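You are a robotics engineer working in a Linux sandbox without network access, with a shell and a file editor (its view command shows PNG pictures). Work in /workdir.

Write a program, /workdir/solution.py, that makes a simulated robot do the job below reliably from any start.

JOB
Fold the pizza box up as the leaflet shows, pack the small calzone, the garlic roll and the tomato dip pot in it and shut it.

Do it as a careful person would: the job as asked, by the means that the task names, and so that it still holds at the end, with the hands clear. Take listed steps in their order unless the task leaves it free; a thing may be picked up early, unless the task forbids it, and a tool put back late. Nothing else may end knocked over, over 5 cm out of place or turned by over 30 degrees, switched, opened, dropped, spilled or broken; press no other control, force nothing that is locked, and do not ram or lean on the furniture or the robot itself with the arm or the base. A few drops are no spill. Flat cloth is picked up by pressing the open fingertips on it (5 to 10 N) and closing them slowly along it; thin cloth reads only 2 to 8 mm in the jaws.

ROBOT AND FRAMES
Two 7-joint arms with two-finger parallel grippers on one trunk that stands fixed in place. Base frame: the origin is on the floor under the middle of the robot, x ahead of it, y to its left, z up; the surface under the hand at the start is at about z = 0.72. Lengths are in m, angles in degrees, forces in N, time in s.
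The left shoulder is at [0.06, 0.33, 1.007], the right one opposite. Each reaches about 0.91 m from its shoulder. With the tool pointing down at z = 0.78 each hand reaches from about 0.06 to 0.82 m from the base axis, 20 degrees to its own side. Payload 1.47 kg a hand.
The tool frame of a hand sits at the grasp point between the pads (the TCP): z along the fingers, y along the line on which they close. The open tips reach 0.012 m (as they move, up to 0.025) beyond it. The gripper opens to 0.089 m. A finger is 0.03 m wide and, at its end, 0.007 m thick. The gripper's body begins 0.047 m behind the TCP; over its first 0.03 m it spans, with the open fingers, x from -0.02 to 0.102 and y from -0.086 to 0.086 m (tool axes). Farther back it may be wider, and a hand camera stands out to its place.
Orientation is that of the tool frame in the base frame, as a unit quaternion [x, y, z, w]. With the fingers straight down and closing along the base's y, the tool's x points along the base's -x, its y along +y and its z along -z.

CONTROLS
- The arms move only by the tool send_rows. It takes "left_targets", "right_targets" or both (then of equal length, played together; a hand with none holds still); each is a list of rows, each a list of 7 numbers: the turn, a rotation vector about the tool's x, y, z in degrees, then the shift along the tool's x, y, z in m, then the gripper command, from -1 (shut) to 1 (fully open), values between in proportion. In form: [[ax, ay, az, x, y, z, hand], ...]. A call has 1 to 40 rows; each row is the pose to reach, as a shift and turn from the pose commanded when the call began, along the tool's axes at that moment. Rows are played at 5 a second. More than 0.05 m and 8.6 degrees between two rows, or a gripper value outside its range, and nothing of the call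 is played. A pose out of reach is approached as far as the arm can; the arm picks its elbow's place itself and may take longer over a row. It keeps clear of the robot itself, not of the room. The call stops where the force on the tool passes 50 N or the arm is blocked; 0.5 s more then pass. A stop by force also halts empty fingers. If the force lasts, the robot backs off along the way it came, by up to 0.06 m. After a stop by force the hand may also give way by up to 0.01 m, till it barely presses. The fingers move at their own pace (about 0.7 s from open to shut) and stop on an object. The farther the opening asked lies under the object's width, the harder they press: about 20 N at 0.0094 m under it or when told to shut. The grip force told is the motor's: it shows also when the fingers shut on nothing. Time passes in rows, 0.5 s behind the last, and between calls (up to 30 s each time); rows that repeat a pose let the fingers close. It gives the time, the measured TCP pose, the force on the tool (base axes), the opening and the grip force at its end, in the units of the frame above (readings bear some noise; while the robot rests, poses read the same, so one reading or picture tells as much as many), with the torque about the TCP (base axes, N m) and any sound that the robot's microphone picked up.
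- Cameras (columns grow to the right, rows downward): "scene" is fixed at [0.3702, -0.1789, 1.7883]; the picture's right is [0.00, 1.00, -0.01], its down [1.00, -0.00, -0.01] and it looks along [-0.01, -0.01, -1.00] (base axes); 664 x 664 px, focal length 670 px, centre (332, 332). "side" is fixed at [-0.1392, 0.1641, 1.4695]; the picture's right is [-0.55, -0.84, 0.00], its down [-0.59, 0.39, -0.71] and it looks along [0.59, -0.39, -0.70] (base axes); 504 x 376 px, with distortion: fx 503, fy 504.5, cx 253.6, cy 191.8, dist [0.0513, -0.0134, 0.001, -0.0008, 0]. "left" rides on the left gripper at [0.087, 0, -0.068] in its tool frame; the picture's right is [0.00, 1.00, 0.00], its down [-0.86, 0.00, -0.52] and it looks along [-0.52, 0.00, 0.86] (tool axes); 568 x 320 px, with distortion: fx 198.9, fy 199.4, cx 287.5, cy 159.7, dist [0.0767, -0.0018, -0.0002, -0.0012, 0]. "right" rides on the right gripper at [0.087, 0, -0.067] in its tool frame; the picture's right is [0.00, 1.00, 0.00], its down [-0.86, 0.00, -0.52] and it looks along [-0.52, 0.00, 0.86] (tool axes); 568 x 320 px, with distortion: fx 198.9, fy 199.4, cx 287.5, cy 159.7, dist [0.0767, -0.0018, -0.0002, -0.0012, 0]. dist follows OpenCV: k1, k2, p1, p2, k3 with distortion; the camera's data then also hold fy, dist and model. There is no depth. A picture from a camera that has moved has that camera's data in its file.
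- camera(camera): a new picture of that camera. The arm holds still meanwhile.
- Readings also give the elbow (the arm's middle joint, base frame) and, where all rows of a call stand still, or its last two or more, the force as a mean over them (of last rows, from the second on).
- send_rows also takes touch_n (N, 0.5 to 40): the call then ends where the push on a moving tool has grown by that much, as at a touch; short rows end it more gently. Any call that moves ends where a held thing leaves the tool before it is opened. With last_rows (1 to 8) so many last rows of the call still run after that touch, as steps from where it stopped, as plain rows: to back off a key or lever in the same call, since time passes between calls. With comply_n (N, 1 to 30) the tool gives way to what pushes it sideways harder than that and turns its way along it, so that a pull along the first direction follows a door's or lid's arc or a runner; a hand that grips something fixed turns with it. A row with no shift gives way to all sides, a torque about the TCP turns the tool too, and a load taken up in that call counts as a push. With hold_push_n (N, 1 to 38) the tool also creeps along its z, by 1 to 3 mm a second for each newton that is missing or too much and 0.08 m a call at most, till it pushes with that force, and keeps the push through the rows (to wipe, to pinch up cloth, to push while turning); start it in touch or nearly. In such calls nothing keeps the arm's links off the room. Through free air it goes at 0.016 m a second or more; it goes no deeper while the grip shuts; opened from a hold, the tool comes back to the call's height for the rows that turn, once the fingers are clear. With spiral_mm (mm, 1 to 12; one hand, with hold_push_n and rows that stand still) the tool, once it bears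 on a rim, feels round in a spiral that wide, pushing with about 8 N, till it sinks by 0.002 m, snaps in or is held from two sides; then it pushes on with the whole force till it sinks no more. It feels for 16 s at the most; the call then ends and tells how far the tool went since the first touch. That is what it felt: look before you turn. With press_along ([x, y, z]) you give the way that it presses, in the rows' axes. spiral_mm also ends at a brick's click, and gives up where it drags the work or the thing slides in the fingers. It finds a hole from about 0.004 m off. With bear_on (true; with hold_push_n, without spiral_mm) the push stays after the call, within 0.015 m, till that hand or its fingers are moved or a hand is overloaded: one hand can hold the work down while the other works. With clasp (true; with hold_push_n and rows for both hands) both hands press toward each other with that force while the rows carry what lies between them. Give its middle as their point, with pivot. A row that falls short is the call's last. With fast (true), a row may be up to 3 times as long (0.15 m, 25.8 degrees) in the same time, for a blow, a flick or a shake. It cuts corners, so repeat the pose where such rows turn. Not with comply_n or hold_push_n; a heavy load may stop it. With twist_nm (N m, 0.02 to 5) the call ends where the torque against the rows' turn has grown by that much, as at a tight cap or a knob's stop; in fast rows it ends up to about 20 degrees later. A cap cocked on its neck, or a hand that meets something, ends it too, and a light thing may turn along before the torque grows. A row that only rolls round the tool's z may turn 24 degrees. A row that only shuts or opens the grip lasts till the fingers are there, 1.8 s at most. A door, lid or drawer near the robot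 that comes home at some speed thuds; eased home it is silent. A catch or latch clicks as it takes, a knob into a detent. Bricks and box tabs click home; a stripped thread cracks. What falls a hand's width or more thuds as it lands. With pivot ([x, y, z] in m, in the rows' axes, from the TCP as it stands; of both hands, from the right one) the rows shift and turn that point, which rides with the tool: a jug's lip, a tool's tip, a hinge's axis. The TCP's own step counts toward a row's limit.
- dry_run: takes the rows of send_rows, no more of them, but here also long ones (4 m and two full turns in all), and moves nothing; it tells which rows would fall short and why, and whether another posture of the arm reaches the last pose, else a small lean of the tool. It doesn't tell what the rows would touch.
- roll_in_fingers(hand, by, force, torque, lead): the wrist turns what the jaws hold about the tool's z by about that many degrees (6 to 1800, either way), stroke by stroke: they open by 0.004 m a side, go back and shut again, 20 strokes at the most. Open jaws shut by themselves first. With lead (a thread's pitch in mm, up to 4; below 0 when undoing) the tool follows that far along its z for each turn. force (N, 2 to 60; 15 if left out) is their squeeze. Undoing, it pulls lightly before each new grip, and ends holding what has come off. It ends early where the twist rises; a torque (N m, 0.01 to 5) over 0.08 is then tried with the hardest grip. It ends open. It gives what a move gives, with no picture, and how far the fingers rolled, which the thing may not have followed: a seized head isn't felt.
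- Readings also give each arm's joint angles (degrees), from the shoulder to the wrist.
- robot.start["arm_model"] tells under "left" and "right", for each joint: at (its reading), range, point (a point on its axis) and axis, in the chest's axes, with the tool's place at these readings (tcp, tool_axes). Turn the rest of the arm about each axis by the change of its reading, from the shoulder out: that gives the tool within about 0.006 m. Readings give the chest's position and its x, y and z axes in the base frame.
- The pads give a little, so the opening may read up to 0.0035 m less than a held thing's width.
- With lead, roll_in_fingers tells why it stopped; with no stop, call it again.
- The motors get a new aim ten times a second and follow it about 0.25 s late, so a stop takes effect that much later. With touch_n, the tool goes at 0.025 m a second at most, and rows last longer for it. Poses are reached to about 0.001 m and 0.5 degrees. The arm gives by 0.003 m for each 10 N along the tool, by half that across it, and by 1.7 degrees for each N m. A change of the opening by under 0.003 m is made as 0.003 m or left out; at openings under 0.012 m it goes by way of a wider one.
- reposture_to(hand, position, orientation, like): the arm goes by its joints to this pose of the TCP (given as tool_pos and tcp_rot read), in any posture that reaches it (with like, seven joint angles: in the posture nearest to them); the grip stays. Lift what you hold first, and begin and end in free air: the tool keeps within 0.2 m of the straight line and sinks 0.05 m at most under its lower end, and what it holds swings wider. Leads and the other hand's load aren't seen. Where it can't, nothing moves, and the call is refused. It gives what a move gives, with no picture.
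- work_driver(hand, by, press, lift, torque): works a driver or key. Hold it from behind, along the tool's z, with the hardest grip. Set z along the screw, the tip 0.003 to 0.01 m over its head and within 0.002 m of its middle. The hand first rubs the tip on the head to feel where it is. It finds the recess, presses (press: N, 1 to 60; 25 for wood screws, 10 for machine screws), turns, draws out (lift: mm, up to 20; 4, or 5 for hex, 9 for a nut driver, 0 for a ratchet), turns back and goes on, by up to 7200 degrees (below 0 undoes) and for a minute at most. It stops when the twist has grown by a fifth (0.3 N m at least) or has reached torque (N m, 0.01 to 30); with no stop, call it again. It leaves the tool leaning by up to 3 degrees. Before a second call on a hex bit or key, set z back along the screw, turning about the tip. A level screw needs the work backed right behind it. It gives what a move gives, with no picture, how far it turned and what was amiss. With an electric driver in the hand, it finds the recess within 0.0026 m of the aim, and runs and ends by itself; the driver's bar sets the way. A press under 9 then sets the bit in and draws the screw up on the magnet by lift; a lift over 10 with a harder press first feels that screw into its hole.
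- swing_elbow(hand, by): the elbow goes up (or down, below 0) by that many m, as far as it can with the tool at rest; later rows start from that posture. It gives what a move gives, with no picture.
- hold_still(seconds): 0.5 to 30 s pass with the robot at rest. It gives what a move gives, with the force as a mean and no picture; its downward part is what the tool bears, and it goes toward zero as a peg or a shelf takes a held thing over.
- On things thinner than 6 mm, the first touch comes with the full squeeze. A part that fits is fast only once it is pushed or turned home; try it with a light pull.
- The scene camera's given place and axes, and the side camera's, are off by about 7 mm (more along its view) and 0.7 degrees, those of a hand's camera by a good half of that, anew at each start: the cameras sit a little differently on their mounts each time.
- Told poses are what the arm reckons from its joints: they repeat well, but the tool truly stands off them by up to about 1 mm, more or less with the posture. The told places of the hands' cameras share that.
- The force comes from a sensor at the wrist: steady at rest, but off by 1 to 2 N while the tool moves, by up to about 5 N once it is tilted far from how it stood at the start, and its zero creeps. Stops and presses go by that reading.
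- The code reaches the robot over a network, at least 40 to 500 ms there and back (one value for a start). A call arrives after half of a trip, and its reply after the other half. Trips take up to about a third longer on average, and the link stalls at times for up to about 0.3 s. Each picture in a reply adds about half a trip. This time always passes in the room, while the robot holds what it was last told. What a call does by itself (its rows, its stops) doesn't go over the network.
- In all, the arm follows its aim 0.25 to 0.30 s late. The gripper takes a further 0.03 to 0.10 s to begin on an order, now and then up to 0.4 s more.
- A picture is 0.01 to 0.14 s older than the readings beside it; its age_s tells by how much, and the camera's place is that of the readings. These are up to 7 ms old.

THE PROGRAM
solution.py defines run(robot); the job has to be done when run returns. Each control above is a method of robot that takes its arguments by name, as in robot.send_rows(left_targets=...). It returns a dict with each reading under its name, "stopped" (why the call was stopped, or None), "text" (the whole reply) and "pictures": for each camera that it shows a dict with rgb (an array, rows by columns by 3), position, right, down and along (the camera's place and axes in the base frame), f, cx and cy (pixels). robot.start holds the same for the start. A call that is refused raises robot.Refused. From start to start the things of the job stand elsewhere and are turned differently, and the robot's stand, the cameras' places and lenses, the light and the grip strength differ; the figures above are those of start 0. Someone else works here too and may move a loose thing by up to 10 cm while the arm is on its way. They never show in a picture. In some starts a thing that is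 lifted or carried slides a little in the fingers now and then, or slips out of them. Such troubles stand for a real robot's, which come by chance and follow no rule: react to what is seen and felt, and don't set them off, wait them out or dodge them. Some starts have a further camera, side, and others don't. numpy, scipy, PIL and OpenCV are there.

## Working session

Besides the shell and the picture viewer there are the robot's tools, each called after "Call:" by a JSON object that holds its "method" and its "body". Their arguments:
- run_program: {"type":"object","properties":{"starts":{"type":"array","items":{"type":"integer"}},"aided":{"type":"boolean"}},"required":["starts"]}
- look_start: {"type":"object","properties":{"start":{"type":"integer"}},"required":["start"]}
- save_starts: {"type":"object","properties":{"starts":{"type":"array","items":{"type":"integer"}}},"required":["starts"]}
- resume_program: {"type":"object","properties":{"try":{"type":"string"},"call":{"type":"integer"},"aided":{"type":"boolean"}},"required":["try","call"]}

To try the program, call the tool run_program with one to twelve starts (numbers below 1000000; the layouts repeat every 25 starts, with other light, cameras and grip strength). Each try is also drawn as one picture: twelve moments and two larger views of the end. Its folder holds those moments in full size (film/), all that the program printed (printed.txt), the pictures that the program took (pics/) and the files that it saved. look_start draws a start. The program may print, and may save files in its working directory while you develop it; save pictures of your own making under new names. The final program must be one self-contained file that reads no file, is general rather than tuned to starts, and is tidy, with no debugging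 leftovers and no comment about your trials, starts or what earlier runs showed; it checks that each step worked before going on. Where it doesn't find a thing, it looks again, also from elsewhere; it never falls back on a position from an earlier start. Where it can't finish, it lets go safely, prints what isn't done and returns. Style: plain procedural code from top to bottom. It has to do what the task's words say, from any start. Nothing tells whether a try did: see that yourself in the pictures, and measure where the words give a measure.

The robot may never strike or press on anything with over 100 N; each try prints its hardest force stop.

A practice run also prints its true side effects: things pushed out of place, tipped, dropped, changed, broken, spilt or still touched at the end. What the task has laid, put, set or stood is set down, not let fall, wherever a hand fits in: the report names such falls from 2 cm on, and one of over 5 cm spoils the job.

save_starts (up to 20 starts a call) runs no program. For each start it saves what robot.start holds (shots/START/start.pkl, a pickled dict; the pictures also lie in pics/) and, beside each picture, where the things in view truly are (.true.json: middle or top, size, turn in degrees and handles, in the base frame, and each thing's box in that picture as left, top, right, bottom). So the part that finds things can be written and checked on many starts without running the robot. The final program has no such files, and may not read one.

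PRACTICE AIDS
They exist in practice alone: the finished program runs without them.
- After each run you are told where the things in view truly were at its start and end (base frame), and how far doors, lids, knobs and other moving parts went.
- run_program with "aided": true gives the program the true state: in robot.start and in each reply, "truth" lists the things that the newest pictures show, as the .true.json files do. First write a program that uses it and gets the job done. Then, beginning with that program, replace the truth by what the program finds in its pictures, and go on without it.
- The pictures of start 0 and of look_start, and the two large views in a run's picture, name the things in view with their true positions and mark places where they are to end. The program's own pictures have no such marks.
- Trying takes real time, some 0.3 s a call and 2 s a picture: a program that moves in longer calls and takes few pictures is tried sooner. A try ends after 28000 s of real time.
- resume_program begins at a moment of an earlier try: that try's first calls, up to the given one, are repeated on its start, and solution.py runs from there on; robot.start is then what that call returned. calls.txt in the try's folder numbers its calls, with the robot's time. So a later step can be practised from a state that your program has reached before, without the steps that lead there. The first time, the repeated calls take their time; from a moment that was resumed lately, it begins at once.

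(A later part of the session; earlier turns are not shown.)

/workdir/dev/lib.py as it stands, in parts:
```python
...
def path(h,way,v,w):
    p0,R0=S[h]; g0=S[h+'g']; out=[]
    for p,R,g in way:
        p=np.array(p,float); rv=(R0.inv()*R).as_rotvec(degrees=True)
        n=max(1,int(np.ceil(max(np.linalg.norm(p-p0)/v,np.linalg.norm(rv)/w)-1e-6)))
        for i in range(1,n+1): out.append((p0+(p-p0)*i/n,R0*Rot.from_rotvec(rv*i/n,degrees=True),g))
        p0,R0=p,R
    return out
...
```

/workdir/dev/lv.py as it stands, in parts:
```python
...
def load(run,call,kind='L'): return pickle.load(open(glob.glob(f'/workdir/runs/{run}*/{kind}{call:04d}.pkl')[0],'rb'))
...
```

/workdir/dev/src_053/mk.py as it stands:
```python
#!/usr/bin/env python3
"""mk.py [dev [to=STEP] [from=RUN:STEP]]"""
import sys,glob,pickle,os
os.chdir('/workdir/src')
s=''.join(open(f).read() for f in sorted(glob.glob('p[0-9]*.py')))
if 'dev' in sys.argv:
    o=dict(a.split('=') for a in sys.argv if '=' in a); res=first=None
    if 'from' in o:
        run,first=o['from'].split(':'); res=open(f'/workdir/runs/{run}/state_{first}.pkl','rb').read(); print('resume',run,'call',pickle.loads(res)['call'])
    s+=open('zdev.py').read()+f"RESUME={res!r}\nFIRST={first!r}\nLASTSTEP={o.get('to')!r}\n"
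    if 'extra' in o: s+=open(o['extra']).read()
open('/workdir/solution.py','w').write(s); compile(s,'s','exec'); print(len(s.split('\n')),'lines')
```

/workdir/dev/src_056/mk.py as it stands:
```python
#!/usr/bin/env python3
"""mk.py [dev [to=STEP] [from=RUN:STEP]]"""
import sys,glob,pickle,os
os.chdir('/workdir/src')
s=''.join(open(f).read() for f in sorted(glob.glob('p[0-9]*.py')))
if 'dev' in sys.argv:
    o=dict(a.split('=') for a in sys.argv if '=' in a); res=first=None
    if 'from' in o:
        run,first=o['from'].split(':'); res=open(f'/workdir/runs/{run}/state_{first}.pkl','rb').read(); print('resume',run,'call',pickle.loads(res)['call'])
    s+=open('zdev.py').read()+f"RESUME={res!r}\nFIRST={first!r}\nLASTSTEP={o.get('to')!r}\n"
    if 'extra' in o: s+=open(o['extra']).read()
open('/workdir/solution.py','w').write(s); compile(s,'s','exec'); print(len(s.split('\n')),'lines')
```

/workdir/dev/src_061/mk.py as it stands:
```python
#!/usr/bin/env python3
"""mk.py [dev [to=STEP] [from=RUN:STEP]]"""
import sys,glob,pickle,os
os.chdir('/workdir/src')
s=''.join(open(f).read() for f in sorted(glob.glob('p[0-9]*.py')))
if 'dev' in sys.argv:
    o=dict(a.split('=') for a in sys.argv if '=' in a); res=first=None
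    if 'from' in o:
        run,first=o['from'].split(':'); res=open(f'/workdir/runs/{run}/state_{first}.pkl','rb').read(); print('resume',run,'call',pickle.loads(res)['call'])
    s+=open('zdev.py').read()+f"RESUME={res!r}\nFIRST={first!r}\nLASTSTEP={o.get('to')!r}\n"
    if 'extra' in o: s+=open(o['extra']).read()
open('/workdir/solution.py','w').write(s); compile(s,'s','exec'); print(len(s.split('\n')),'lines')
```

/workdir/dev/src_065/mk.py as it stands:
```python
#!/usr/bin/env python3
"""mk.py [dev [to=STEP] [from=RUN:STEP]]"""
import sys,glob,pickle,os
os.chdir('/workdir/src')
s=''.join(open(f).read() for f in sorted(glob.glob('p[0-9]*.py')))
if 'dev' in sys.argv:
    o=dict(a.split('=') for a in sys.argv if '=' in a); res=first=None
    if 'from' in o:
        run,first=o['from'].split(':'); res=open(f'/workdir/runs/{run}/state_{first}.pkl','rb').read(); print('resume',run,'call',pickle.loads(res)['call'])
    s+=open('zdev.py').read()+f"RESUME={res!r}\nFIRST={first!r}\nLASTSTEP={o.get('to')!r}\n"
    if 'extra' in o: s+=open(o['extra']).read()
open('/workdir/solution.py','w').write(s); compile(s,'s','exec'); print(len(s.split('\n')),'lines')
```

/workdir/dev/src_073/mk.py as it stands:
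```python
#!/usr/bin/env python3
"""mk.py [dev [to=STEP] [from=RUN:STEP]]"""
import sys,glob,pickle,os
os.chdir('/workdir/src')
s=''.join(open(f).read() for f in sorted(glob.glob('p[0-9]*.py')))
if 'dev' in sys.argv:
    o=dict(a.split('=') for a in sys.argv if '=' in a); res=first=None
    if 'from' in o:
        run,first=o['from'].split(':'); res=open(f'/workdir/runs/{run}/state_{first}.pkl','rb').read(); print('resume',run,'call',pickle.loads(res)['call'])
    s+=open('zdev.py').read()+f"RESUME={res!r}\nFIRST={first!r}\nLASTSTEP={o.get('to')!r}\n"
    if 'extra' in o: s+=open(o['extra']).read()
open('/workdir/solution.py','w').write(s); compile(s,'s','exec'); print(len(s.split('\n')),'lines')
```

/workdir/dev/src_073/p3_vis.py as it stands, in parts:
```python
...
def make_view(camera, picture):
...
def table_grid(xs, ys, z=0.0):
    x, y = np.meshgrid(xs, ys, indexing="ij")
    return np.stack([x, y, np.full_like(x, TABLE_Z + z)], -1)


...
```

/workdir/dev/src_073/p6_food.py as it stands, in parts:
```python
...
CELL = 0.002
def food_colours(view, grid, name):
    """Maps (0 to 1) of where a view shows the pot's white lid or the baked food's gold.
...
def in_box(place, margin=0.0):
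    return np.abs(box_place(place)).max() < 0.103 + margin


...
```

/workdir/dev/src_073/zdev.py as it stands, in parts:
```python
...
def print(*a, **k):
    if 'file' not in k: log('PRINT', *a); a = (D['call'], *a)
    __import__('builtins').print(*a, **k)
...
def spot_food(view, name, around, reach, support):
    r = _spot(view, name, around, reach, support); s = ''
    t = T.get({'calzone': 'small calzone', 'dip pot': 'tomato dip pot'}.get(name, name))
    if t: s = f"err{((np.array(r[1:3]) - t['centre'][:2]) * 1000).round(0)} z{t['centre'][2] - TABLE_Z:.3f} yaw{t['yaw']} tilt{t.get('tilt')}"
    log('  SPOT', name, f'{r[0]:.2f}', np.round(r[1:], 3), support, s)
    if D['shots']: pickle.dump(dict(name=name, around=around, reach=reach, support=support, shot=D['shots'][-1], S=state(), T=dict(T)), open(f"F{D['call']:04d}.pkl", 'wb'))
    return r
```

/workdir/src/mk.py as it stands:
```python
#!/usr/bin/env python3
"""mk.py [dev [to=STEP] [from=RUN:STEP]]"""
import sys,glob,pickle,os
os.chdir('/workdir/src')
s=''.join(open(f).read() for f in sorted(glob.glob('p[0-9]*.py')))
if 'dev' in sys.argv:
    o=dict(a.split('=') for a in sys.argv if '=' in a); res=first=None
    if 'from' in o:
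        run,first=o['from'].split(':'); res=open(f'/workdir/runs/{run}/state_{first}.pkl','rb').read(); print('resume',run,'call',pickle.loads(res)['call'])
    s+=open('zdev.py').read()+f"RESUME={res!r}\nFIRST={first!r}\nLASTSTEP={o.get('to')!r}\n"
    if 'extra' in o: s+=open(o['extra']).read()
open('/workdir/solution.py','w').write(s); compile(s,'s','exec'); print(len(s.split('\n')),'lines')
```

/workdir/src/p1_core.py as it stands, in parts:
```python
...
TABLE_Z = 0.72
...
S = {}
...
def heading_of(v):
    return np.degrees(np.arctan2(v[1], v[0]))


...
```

View /workdir/runs/077_start7307/film.png

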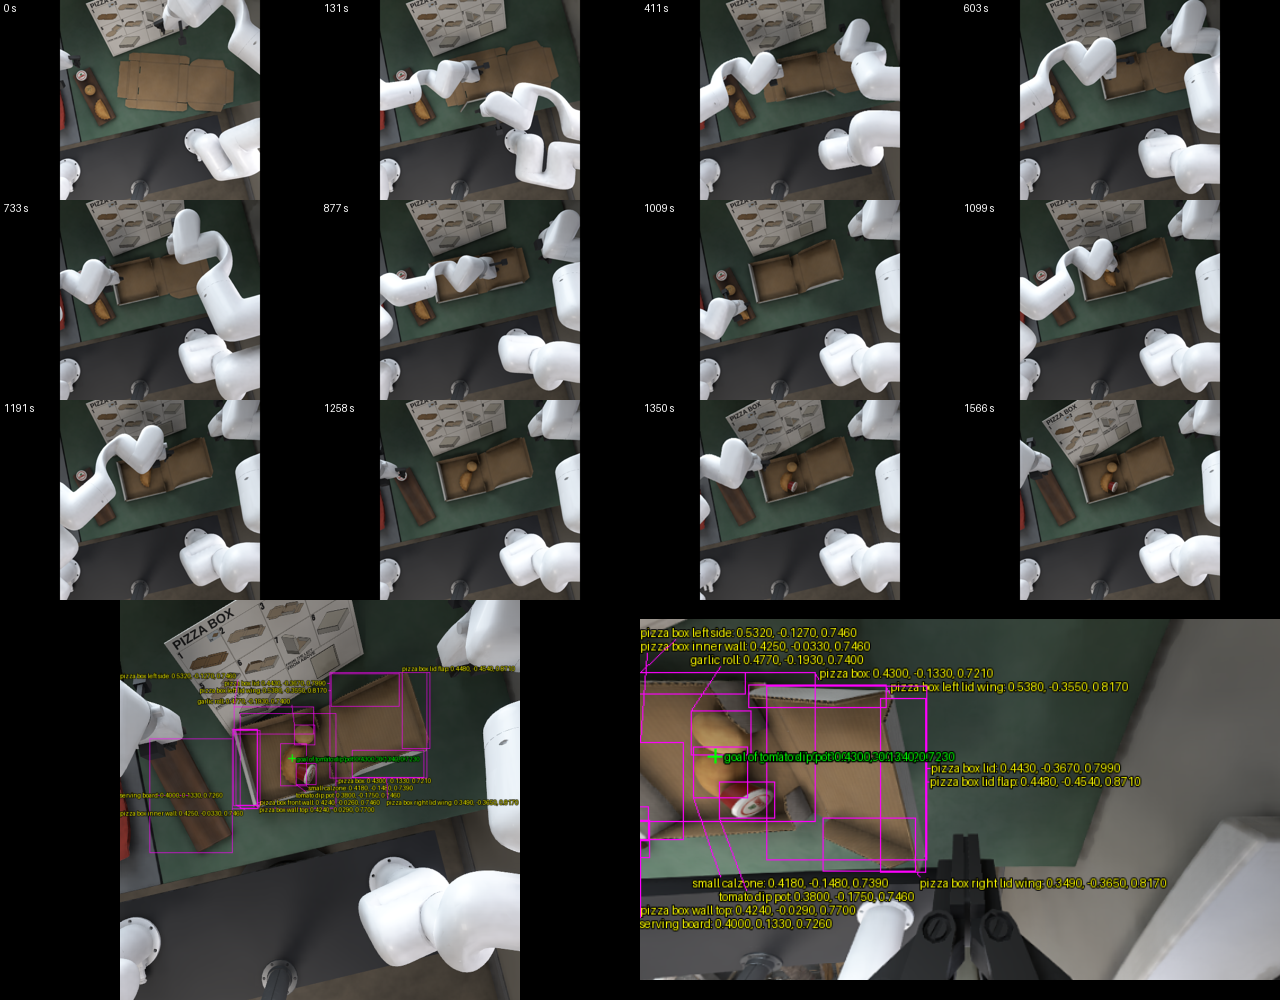

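```bash
cd /workdir; cat dev/sheet.py; python3 - <<'E'
import glob,json,os
for f in sorted(glob.glob('/workdir/runs/077_start7307/pics/*_left.json'),key=lambda f:int(os.path.basename(f).split('_')[0])):
    n=int(os.path.basename(f).split('_')[0])
    j=json.load(open(f))
    if n>560: print(n,[round(x,3) for x in j['position']],end='; ')
print(j.keys())
E
```

```text
import sys,glob,cv2,numpy as np,re
run,cam,a,b=sys.argv[1],sys.argv[2],int(sys.argv[3]),int(sys.argv[4]); cols=int(sys.argv[5]) if len(sys.argv)>5 else 5
fs=[f for f in sorted(glob.glob(f'/workdir/runs/{run}/pics/*_{cam}.png')) if a<=int(re.search(r'(\d+)_\w+.png',f).group(1))<=b]
W=1500//cols; ims=[]
for f in fs:
    im=cv2.imread(f); h,w=im.shape[:2]
    if cam!='scene': im=im[:,w//2-200:w//2+200]
    im=cv2.resize(im,(W,int(W*im.shape[0]/im.shape[1])),interpolation=cv2.INTER_AREA); cv2.putText(im,f.split('/')[-1][:3],(3,16),0,.6,(0,255,255),2); ims.append(im)
while len(ims)%cols: ims.append(ims[0]*0)
cv2.imwrite('/workdir/dev/b.png',np.vstack([np.hstack(ims[i:i+cols]) for i in range(0,len(ims),cols)])); print(len(fs))
562 [0.472, -0.367, 0.854]; 593 [0.472, -0.367, 0.854]; 603 [0.44, -0.346, 0.919]; 613 [0.437, -0.343, 0.854]; 638 [0.437, -0.343, 0.854]; 648 [0.439, -0.086, 0.92]; 657 [0.437, -0.085, 0.853]; 684 [0.565, 0.132, 1.012]; 687 [0.54, 0.163, 1.067]; 689 [0.376, 0.114, 0.958]; 691 [0.541, 0.163, 1.067]; 693 [0.485, 0.141, 0.958]; 695 [0.54, 0.162, 1.067]; 697 [0.563, 0.163, 0.957]; 700 [0.372, 0.112, 1.068]; 702 [0.369, 0.112, 0.957]; 704 [0.369, 0.112, 0.958]; 707 [0.404, 0.135, 0.879]; 720 [0.403, 0.136, 0.823]; 728 [0.49, -0.13, 1.067]; 730 [0.489, -0.128, 0.958]; 732 [0.489, -0.128, 0.958]; 735 [0.483, 0.142, 1.068]; 737 [0.484, 0.142, 0.958]; 739 [0.484, 0.142, 0.957]; 742 [0.519, 0.142,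 0.879]; 747 [0.519, 0.141, 0.827]; 755 [0.451, -0.049, 1.068]; 757 [0.472, 0.041, 0.957]; 759 [0.472, 0.041, 0.957]; 763 [0.597, 0.015, 0.892]; 772 [0.467, 0.042, 1.066]; 774 [0.471, 0.033, 0.959]; 776 [0.471, 0.033, 0.959]; 779 [0.418, -0.053, 0.879]; 784 [0.418, -0.054, 0.815]; 789 [0.54, -0.23, 0.844]; 794 [0.54, -0.229, 0.844]; 802 [0.47, 0.034, 1.068]; 804 [0.464, -0.168, 0.958]; 806 [0.503, -0.175, 0.957]; 808 [0.469, -0.18, 0.958]; 810 [0.543, 0.119, 1.067]; 812 [0.46, -0.075, 0.957]; 814 [0.5, -0.172, 0.958]; 816 [0.692, 0.068, 1.067]; 818 [0.556, -0.092, 0.957]; 820 [0.473, -0.175, 0.957]; 822 [0.412, 0.091, 1.067]; 824 [0.46, -0.074, 0.957]; 826 [0.5, -0.172, 0.958]; 828 [0.469, -0.179, 0.958]; 830 [0.543, 0.229, 1.067]; 832 [0.489, -0.1, 1.067]; 834 [0.462, -0.177, 0.958]; 836 [0.503, -0.174, 0.958]; 838 [0.468, -0.179, 0.957]; 840 [0.468, -0.179, 0.957]; 848 [0.467, -0.179, 1.068]; 850 [0.509, -0.162, 0.957]; 852 [0.554, -0.207, 0.957]; 854 [0.542, 0.118, 1.067]; 856 [0.564, -0.072, 0.958]; 858 [0.692, 0.068, 1.067]; 860 [0.553, -0.088, 0.957]; 862 [0.549, -0.197, 0.957]; 864 [0.413, 0.088, 1.069]; 866 [0.542, 0.228, 1.068]; 868 [0.489, -0.102, 1.067]; 870 [0.555, -0.206, 0.957]; 872 [0.555, -0.206, 0.957]; 880 [0.548, -0.2, 1.068]; 882 [0.557, -0.189, 0.958]; 884 [0.54, 0.118, 1.068]; 886 [0.566, -0.074, 0.957]; 888 [0.69, 0.069, 1.068]; 890 [0.555, -0.091, 0.957]; 892 [0.556, -0.191, 0.957]; 894 [0.41, 0.088, 1.068]; 896 [0.459, -0.072, 0.958]; 898 [0.541, 0.228, 1.069]; 900 [0.492, -0.102, 1.067]; 902 [0.559, -0.189, 0.957]; 904 [0.559, -0.189, 0.957]; 912 [0.554, -0.19, 1.068]; 914 [0.533, -0.194, 0.957]; 916 [0.533, -0.194, 0.957]; 919 [0.564, 0.164, 1.067]; 921 [0.564, 0.164, 0.957]; 923 [0.564, 0.164, 0.957]; 926 [0.599, 0.166, 0.88]; 931 [0.598, 0.166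, 0.825]; 936 [0.462, -0.108, 0.847]; 941 [0.461, -0.107, 0.847]; 949 [0.564, 0.166, 1.066]; 951 [0.565, -0.016, 0.958]; 953 [0.54, 0.121, 1.067]; 955 [0.565, -0.02, 0.957]; 957 [0.691, 0.072, 1.068]; 959 [0.751, -0.005, 0.96]; 961 [0.409, 0.09, 1.065]; 963 [0.295, 0.249, 0.958]; 966 [0.541, 0.23, 1.068]; 968 [0.491, -0.099, 1.068]; 972 [0.563, 0.166, 1.067]; 974 [0.554, -0.017, 0.958]; 976 [0.541, 0.121, 1.068]; 978 [0.555, -0.022, 0.958]; 980 [0.691, 0.071, 1.068]; 982 [0.63, -0.018, 0.958]; 984 [0.411, 0.091, 1.067]; 986 [0.406, -0.029, 0.958]; 989 [0.541, 0.232, 1.067]; 991 [0.491, -0.1, 1.068]; 995 [0.563, 0.166, 1.067]; 997 [0.556, -0.017, 0.958]; 1000 [0.541, 0.121, 1.067]; 1003 [0.553, -0.02, 0.957]; 1005 [0.69, 0.071, 1.068]; 1007 [0.631, -0.018, 0.958]; 1009 [0.41, 0.091, 1.067]; 1011 [0.294, 0.246, 0.957]; 1015 [0.541, 0.231, 1.068]; 1018 [0.49, -0.1, 1.068]; 1021 [0.564, 0.166, 1.067]; 1023 [0.555, -0.016, 0.957]; 1025 [0.541, 0.121, 1.067]; 1027 [0.554, -0.018, 0.957]; 1029 [0.691, 0.072, 1.066]; 1031 [0.746, 0.018, 0.959]; 1033 [0.411, 0.091, 1.067]; 1035 [0.295, 0.248, 0.958]; 1037 [0.541, 0.231, 1.067]; 1039 [0.491, -0.1, 1.067]; 1042 [0.563, 0.166, 1.067]; 1044 [0.55, -0.018, 0.957]; 1046 [0.608, -0.019, 0.957]; 1048 [0.541, 0.12, 1.067]; 1050 [0.606, -0.004, 0.956]; 1052 [0.691, 0.071, 1.067]; 1054 [0.743, 0.026, 0.958]; 1056 [0.411, 0.09, 1.068]; 1058 [0.297, 0.248, 0.958]; 1060 [0.541, 0.231, 1.067]; 1062 [0.491, -0.1, 1.067]; 1065 [0.564, 0.166, 1.067]; 1067 [0.548, -0.019, 0.957]; 1070 [0.541, 0.121, 1.067]; 1072 [0.605, 0.001, 0.957]; 1074 [0.692, 0.071, 1.067]; 1076 [0.49, 0.238, 0.958]; 1078 [0.411, 0.09, 1.068]; 1080 [0.294, 0.249, 0.957]; 1082 [0.542, 0.231, 1.067]; 1084 [0.49, -0.1, 1.067]; 1087 [0.564, 0.166, 1.067]; 1089 [0.548, -0.019, 0.958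]; 1091 [0.604, -0.018, 0.957]; 1093 [0.541, 0.121, 1.067]; 1095 [0.605, 0.002, 0.957]; 1097 [0.691, 0.071, 1.067]; 1099 [0.49, 0.238, 0.959]; 1101 [0.411, 0.091, 1.067]; 1103 [0.294, 0.248, 0.957]; 1105 [0.542, 0.231, 1.067]; 1107 [0.49, -0.1, 1.067]; 1110 [0.564, 0.167, 1.067]; 1112 [0.548, -0.019, 0.957]; 1114 [0.541, 0.121, 1.067]; 1116 [0.604, 0.0, 0.957]; 1118 [0.692, 0.071, 1.067]; 1120 [0.49, 0.238, 0.957]; 1122 [0.412, 0.09, 1.068]; 1124 [0.294, 0.248, 0.957]; 1126 [0.541, 0.231, 1.067]; 1128 [0.49, -0.1, 1.068]; 1131 [0.564, 0.166, 1.067]; 1133 [0.616, -0.034, 0.957]; 1135 [0.541, 0.121, 1.067]; 1137 [0.606, -0.0, 0.957]; 1139 [0.692, 0.07, 1.067]; 1142 [0.49, 0.239, 0.958]; 1144 [0.411, 0.09, 1.068]; 1146 [0.295, 0.249, 0.957]; 1148 [0.541, 0.23, 1.067]; 1150 [0.49, -0.1, 1.067]; 1153 [0.564, 0.166, 1.068]; 1155 [0.548, -0.019, 0.957]; 1157 [0.605, -0.015, 0.957]; 1159 [0.541, 0.12, 1.067]; 1161 [0.604, -0.0, 0.957]; 1163 [0.692, 0.071, 1.068]; 1165 [0.49, 0.238, 0.957]; 1167 [0.411, 0.09, 1.068]; 1169 [0.295, 0.248, 0.957]; 1171 [0.542, 0.231, 1.066]; 1173 [0.49, -0.1, 1.067]; 1176 [0.564, 0.166, 1.066]; 1178 [0.615, -0.035, 0.957]; 1180 [0.541, 0.121, 1.067]; 1182 [0.604, 0.0, 0.957]; 1184 [0.692, 0.071, 1.067]; 1186 [0.489, 0.238, 0.958]; 1188 [0.412, 0.09, 1.068]; 1190 [0.294, 0.249, 0.957]; 1192 [0.542, 0.231, 1.066]; 1195 [0.49, -0.1, 1.068]; dict_keys(['position', 'right', 'down', 'along', 'f', 'cx', 'cy', 'fy', 'dist', 'model', 'age_s'])
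```

```bash
cd /workdir; python3 dev/sheet.py 077_start7307 left 720 812 5
```

```text
26
```

View /workdir/dev/b.png

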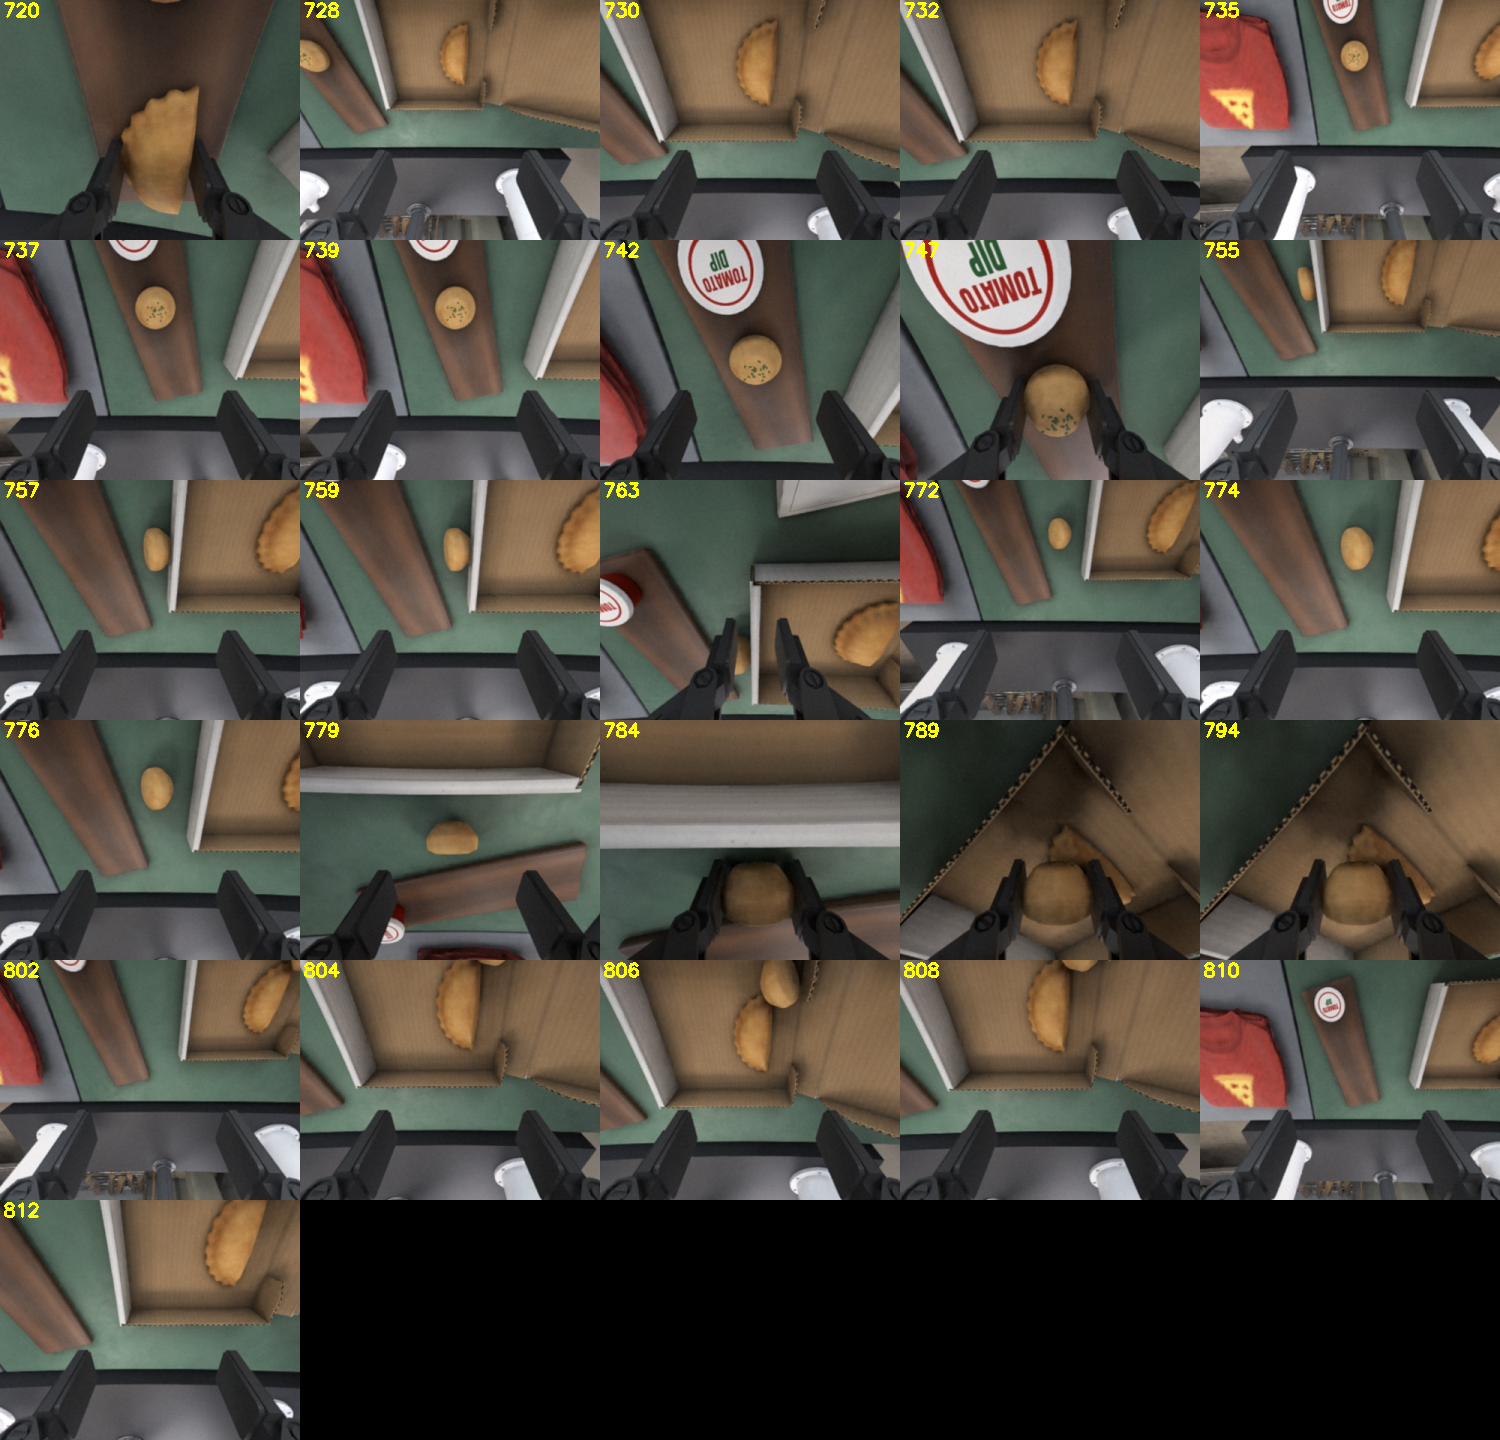

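```bash
cd /workdir; cat src/p3_vis.py | sed -n 1,75p; cat > dev/sc.py <<'E'
import sys,glob,json,cv2,numpy as np
src=''.join(open(f).read() for f in sorted(glob.glob('/workdir/src/p[0-9]*.py')))
exec(src)
def view_of(run,n,cam='left'):
    j=json.load(open(f'/workdir/runs/{run}/pics/{n:03d}_{cam}.json')); j['rgb']=cv2.imread(f'/workdir/runs/{run}/pics/{n:03d}_{cam}.png')[...,::-1].copy(); return j
E
```

```text
# ---------------------------------------------------------------- fitting the box to pictures


def tint(rgb):
    """Green over red and green over blue, as logarithms: shade changes them little."""
    logs = np.log(rgb + 4)
    return logs[..., 1:2] - logs[..., ::2]


def arm_balls(hand, with_gripper):
    """Balls (middle, radius) that together cover one arm."""
    pos, rot = measured(hand)
    elbow, cuff = np.array(S["reply"][hand + "_elbow"]), pos + rot.apply([0, 0, -0.24])
    wrist = cuff + 0.076 * unit(np.append(SHOULDER[hand] - cuff[:2], 0))
    chain = [np.append(SHOULDER[hand], TABLE_Z), np.append(SHOULDER[hand], SHOULDER_Z), elbow, wrist]
    balls = [(p, 0.07) for a, b in zip(chain, chain[1:]) for p in np.linspace(a, b, 7)]
    if with_gripper:
        balls += [(pos + rot.apply([0, y, -0.075]), 0.04) for y in (-0.05, 0, 0.05)]
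        balls += [(pos + rot.apply([0, 0, -z]), 0.065) for z in (0.13, 0.18, 0.24)]
    return balls


def make_view(camera, picture):
    left, _, right = np.linalg.svd([picture["right"], picture["down"], picture["along"]])
    rgb = np.asarray(picture["rgb"], np.float32)
    coarse = cv2.blur(rgb, (5, 5))[::4, ::4]
    tints = tint(coarse)
    green = (tints[..., 0] > 0.02) & (tints.sum(-1) > 0.28)
    if green.sum() > 200:
        S["light", camera] = np.median(tints[green], axis=0) - TINTS[TABLE], np.median(coarse[green][:, 1])
    view = {"camera": camera, "axes": left @ right, "origin": np.array(picture["position"], float),
            "dist": picture.get("dist", np.zeros(5)), "middle": np.array([picture["cx"], picture["cy"]]) - 0.5,
            "focal": np.array([picture["f"], picture.get("fy", picture["f"])]),
            "light": S.get(("light", camera), (np.zeros(2), 90.0))}
    shown = np.ones(rgb.shape[:2], np.uint8)
    for centre, radius in [ball for hand in SIDE for ball in arm_balls(hand, hand != camera)]:
        sight = centre - view["origin"]
        if sight @ view["axes"][2] > radius:
            u = unit(np.cross(sight, view["axes"][1]))
            rim = [centre + radius * (x * u + y * unit(np.cross(sight, u))) for x, y, _ in map(flat, range(0, 360, 30))]
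            cv2.fillPoly(shown, [pixels(view, slopes(view, np.array(rim))).astype(np.int32)], 0)
    if camera in SIDE:
        shown[int(0.9 * len(shown)):] = 0
    view["rgb"] = rgb * shown[..., None]
    return view


def camera_pose(view, mount=None):
    """The camera's place and axes, set right by what is known of how it sits on its mount."""
    mount = S["mount"][view["camera"]] if mount is None else mount
    return view["origin"] + mount[:3] @ view["axes"], turn(mount[3:], 1).as_matrix() @ view["axes"]


def slopes(view, points, mount=None):
    """The sight lines to points, as x and y over depth in the camera's axes."""
    origin, axes = camera_pose(view, mount)
    local = (points - origin) @ axes.T
    return local[..., :2] / np.maximum(local[..., 2:], 1e-4)


def pixels(view, slope):
    k1, k2, p1, p2, k3 = view["dist"]
    x, y = np.moveaxis(np.clip(slope, -2, 2), -1, 0)
    r = x * x + y * y
    scale = 1 + k1 * r + k2 * r ** 2 + k3 * r ** 3
    bent = np.stack([x * scale + 2 * p1 * x * y + p2 * (r + 2 * x * x),
                     y * scale + p1 * (r + 2 * y * y) + 2 * p2 * x * y], -1)
    return bent * view["focal"] + view["middle"]


def sample(view, slope):
    """The picture's colours along a grid of sight lines; black where the picture tells nothing."""
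    return cv2.remap(view["rgb"], pixels(view, slope).astype(np.float32), None, cv2.INTER_LINEAR)
```

```bash
cd /workdir; cat >> dev/sc.py <<'E'
arm_balls=lambda hand,g: []
S.update(mount={c:np.zeros(6) for c in ('scene','left','right')},food={},edge=.18,wall=-.745,box=np.array([.435,-.125,0]),folds={})
def sc(run,n,name,support,reach=.11,around=None):
    v=make_view('left',view_of(run,n)); a=v['origin'][:2]-[.052,0] if around is None else around
    return np.round(spot_food(v,name,a,reach,support),3)
E
python3 - <<'E'
exec(open('/workdir/dev/sc.py').read())
r='077_start7307'
for n,s in ((737,.012),(739,.012),(757,0),(759,0),(774,0),(776,0),(852,.003),(872,.003),(882,.003),(904,.003),(914,.003)):
    print(n,sc(r,n,'garlic roll',s,.03))
E
python3 dev/sheet.py 077_start7307 left 838 951 6; grep -n camera runs/077_start7307/calls.txt | awk '{print $1}' | cut -d: -f2 | sed -n '150,215p' | tr '\n' ' '; ls runs/077_start7307/pics | grep png | sed -n '150,220p' | tr '\n' ' '
```

```text
737 [0.933 0.436 0.138 0.   ]
739 [0.933 0.436 0.138 0.   ]
757 [0.715 0.418 0.037 0.   ]
759 [0.712 0.418 0.037 0.   ]
774 [0.821 0.421 0.029 0.   ]
776 [0.825 0.421 0.029 0.   ]
852 [ 0.565  0.498 -0.203  0.   ]
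872 [ 0.575  0.499 -0.204  0.   ]
882 [ 0.552  0.507 -0.193  0.   ]
904 [ 0.577  0.505 -0.193  0.   ]
914 [ 0.685  0.481 -0.2    0.   ]
40
622 623 647 648 649 651 653 655 657 659 661 664 666 667 668 669 671 683 684 685 692 694 695 696 697 699 701 702 703 704 706 710 711 712 719 721 722 723 724 726 727 728 736 738 739 740 741 743 747 748 749 752 753 754 757 758 759 766 768 770 772 774 776 778 780 782 250_right.png 256_scene.png 257_left.png 258_right.png 268_scene.png 269_left.png 270_right.png 279_scene.png 280_left.png 281_right.png 288_scene.png 289_left.png 290_right.png 313_scene.png 314_left.png 315_right.png 317_scene.png 318_left.png 319_right.png 328_scene.png 329_left.png 330_right.png 337_scene.png 338_left.png 339_right.png 347_scene.png 348_left.png 349_right.png 359_scene.png 360_left.png 361_right.png 386_scene.png 387_left.png 388_right.png 395_scene.png 396_left.png 397_right.png 410_scene.png 411_left.png 412_right.png 441_scene.png 442_left.png 443_right.png 445_scene.png 446_left.png 447_right.png 453_scene.png 454_left.png 455_right.png 468_scene.png 469_left.png 470_right.png 473_scene.png 474_left.png 475_right.png 483_scene.png 484_left.png 485_right.png 488_scene.png 489_left.png 490_right.png 498_scene.png 499_left.png 500_right.png 527_scene.png 528_left.png 529_right.png 536_scene.png 537_left.png 538_right.png 546_scene.png 
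```

View /workdir/dev/b.png

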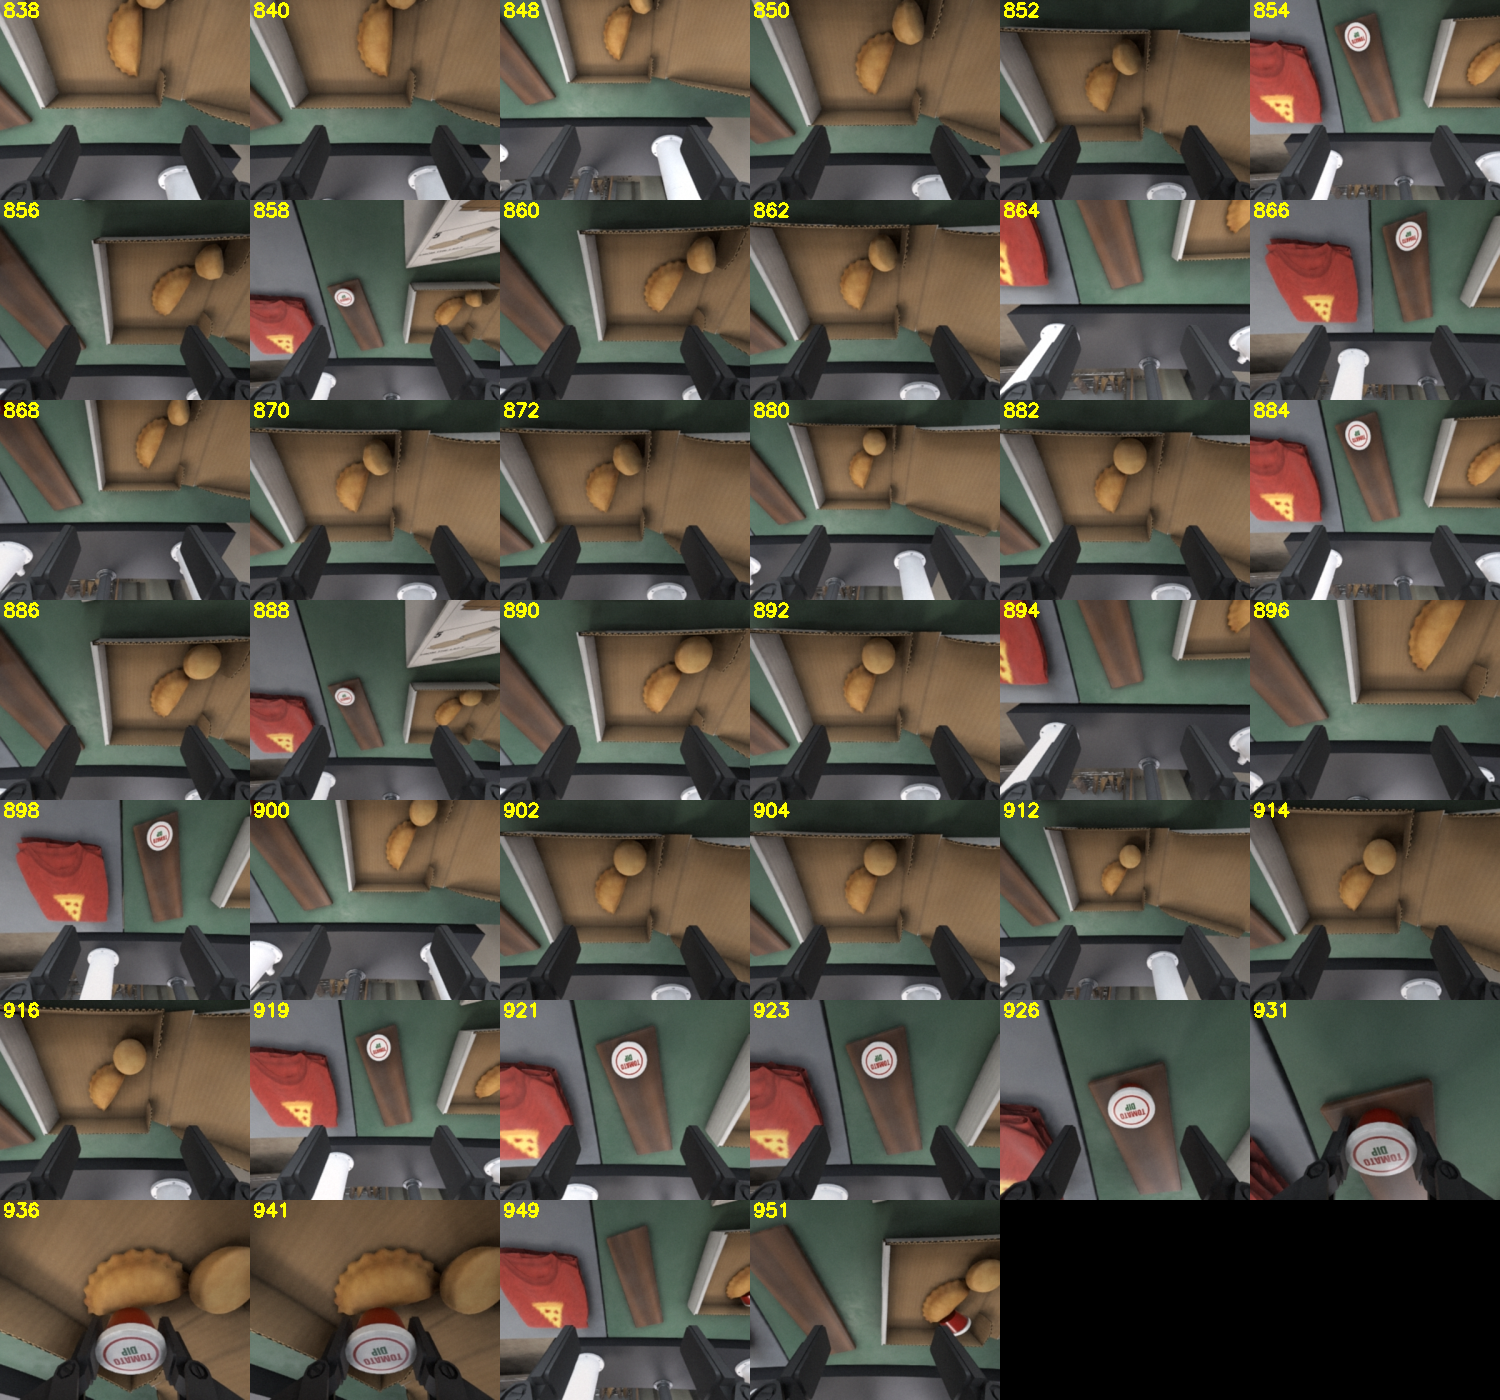

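```bash
cd /workdir; cat > dev/el.py <<'E'
exec(open('/workdir/dev/sc.py').read())
import pickle
def elong(view,place):
    xs, ys = (middle + np.arange(-0.04, 0.041, CELL) for middle in place[:2])
    grid=table_grid(xs, ys, place[3] + 0.016)
    out=[]
    for gold in food_colours(view, grid, "garlic roll"):
        w=gold.ravel()+1e-9
        l,v=np.linalg.eigh(np.cov(grid[...,:2].reshape(-1,2).T,aweights=w))
        out.append((round(float(np.sqrt(l[1]/l[0])),2),round(heading_of(v[:,1]))))
    return out
r='077_start7307'
for n,s in ((737,.012),(757,0),(774,0),(776,0)):
    v=make_view('left',view_of(r,n)); f=spot_food(v,'garlic roll',v['origin'][:2]-[.052,0],.03,s)
    print(n,round(f[0],2),elong(v,[f[1],f[2],0,s]))
res=[]
for f in sorted(glob.glob('/workdir/runs/0[6-7]*/F*.pkl')):
    d=pickle.load(open(f,'rb'))
    if d['name']!='garlic roll' or d['reach']>.15: continue
    S.update(d['S']); pic=dict(d['shot']['pic'])
    if not .2<pic['position'][2]-TABLE_Z<.26: continue
    pic['rgb']=cv2.imdecode(pic['rgb'],1)
    v=make_view('left',pic); fo=spot_food(v,'garlic roll',d['around'],.11,d['support'])
    pl=[fo[1],fo[2],0,d['support']]
    if in_box(pl) or fo[0]<.6: continue
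    res.append((max(e[0] for e in elong(v,pl)),round(fo[0],2),[e[0] for e in elong(v,pl)],f[14:]))
res.sort(reverse=True); print(len(res))
for x in res[:22]: print(x)
E
python3 dev/el.py; cd src; ./mk.py dev to=find_box
```

```text
737 0.93 [(1.01, 102), (1.02, 124), (1.05, 126), (1.35, 113)]
757 0.71 [(1.52, -177), (1.59, -175), (1.61, -175), (1.88, -171)]
774 0.82 [(1.33, -172), (1.33, -173), (1.37, -173), (1.42, -172)]
776 0.82 [(1.32, -171), (1.33, -172), (1.36, -173), (1.42, -171)]
72
(1.7, 0.93, [1.02, 1.03, 1.14, 1.7], '065_start19/F0681.pkl')
(1.68, 0.93, [1.01, 1.06, 1.23, 1.68], '068_start979/F0617.pkl')
(1.67, 0.93, [1.0, 1.05, 1.22, 1.67], '068_start979/F0575.pkl')
(1.63, 0.93, [1.03, 1.03, 1.15, 1.63], '065_start19/F0640.pkl')
(1.6, 0.82, [1.29, 1.11, 1.38, 1.6], '072_start1387/F0657.pkl')
(1.5, 0.93, [1.03, 1.03, 1.11, 1.5], '062_start9/F0719.pkl')
(1.49, 0.93, [1.03, 1.03, 1.1, 1.49], '062_start9/F0672.pkl')
(1.48, 0.92, [1.04, 1.04, 1.13, 1.48], '065_start22/F0607.pkl')
(1.44, 0.91, [1.06, 1.04, 1.15, 1.44], '065_start22/F0647.pkl')
(1.43, 0.83, [1.26, 1.1, 1.28, 1.43], '072_start1387/F0615.pkl')
(1.4, 0.93, [1.02, 1.02, 1.07, 1.4], '072_start1501/F0782.pkl')
(1.4, 0.92, [1.0, 1.02, 1.11, 1.4], '068_start1232/F0692.pkl')
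(1.39, 0.93, [1.01, 1.02, 1.13, 1.39], '068_start1232/F0653.pkl')
(1.39, 0.91, [1.14, 1.04, 1.13, 1.39], '072_start1814/F0578.pkl')
(1.38, 0.93, [1.01, 1.04, 1.07, 1.38], '068_start853/F0610.pkl')
(1.37, 0.93, [1.04, 1.09, 1.24, 1.37], '072_start1713/F0665.pkl')
(1.37, 0.91, [1.13, 1.04, 1.15, 1.37], '072_start1814/F0619.pkl')
(1.36, 0.93, [1.03, 1.07, 1.22, 1.36], '072_start1713/F0619.pkl')
(1.36, 0.88, [1.07, 1.07, 1.13, 1.36], '072_start2016/F0642.pkl')
(1.34, 0.92, [1.05, 1.09, 1.23, 1.34], '065_start20/F0660.pkl')
(1.34, 0.84, [1.29, 1.31, 1.34, 1.3], '064_start11/F1081.pkl')
(1.33, 0.93, [1.02, 1.03, 1.05, 1.33], '062_start1/F0742.pkl')
1609 lines
```

Call:
{"method": "run_program", "body": {"starts": [7307], "aided": true}}

```text
start 7307: the program ran to its end; ended at 36 s after 15 calls; force stops 0; side effects: none; picture: runs/078_start7307/film.png
truly, at the start (base frame, m): pizza box middle [0.402, -0.208, 0.721], turned 163.0 degrees; small calzone middle [0.318, 0.11, 0.748], turned 106.0 degrees; pizza box inside top [0.402, -0.21, 0.723], turned 163.0 degrees; garlic roll middle [0.434, 0.142, 0.748], turned -74.0 degrees; tomato dip pot middle [0.513, 0.165, 0.748], turned 106.0 degrees; box leaflet middle [0.714, -0.199, 0.853], turned -81.0 degrees; serving board middle [0.4, 0.133, 0.726], turned 106.0 degrees; pizza box left side middle [0.523, -0.245, 0.721], turned to 0.0 degrees (shut 90.0, open 0.0); pizza box left back ear middle [0.485, -0.369, 0.721], turned to 0.0 degrees (shut 90.0, open 0.0); pizza box inner wall middle [0.456, -0.031, 0.721], turned to 0.0 degrees (shut 90.0, open 0.0); pizza box back wall middle [0.365, -0.334, 0.721], turned to -0.0 degrees (shut 90.0, open 0.0); pizza box left front ear middle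 [0.561, -0.118, 0.721], turned to -0.0 degrees (shut 90.0, open 0.0); pizza box wall top middle [0.448, -0.057, 0.721], turned to 0.0 degrees (shut 90.0, open 0.0); pizza box left lid wing middle [0.438, -0.49, 0.721], turned to 0.0 degrees (shut 90.0, open 0.0); folded red t-shirt middle [0.38, 0.392, 0.751], turned -89.0 degrees; pizza box front wall middle [0.44, -0.083, 0.721], turned to -0.0 degrees (shut 90.0, open 0.0)
truly, at the end (base frame, m): pizza box middle [0.402, -0.208, 0.721], turned 163.0 degrees; small calzone middle [0.318, 0.11, 0.748], turned 106.0 degrees; pizza box inside top [0.402, -0.21, 0.723], turned 163.0 degrees; garlic roll middle [0.434, 0.142, 0.748], turned -74.0 degrees; tomato dip pot middle [0.513, 0.165, 0.748], turned 106.0 degrees; pizza box inner wall middle [0.456, -0.031, 0.721], turned to 0.0 degrees (shut 90.0, open 0.0); pizza box lid middle [0.328, -0.454, 0.721], turned to 0.0 degrees (shut 90.0, open 0.0); pizza box wall top middle [0.448, -0.057, 0.721], turned to 0.0 degrees (shut 90.0, open 0.0); pizza box left lid wing middle [0.438, -0.49, 0.721], turned to 0.0 degrees (shut 90.0, open 0.0); pizza box back wall middle [0.365, -0.334, 0.721], turned to -0.0 degrees (shut 90.0, open 0.0); pizza box front wall middle [0.44, -0.083, 0.721], turned to -0.0 degrees (shut 90.0, open 0.0); pizza box left front ear middle [0.561, -0.118, 0.721], turned to -0.0 degrees (shut 90.0, open 0.0); pizza box left back ear middle [0.485, -0.369, 0.721], turned to 0.0 degrees (shut 90.0, open 0.0); pizza box right lid wing middle [0.216, -0.423, 0.721], turned to 0.0 degrees (shut 90.0, open 0.0); pizza box lid flap middle [0.293, -0.57, 0.721], turned to 0.0 degrees (shut 90.0, open 0.0); serving board middle [0.4, 0.133, 0.726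], turned 106.0 degrees
truly, parts that move: pizza box left side turns from 90 (shut) to 0 (open) degrees: 0 at the start, 0 to 0 on the way, 0 at the end; pizza box left back ear turns from 90 (shut) to 0 (open) degrees: 0 at the start, 0 to 0 on the way, 0 at the end; pizza box inner wall turns from 90 (shut) to 0 (open) degrees: 0 at the start, 0 to 0 on the way, 0 at the end; pizza box back wall turns from 90 (shut) to 0 (open) degrees: -0 at the start, -0 to -0 on the way, -0 at the end; pizza box left front ear turns from 90 (shut) to 0 (open) degrees: -0 at the start, -0 to -0 on the way, -0 at the end; pizza box wall top turns from 90 (shut) to 0 (open) degrees: 0 at the start, 0 to 0 on the way, 0 at the end; pizza box left lid wing turns from 90 (shut) to 0 (open) degrees: 0 at the start, 0 to 0 on the way, 0 at the end; pizza box front wall turns from 90 (shut) to 0 (open) degrees: -0 at the start, -0 to -0 on the way, -0 at the end
15 The box is folded, packed and shut.
```

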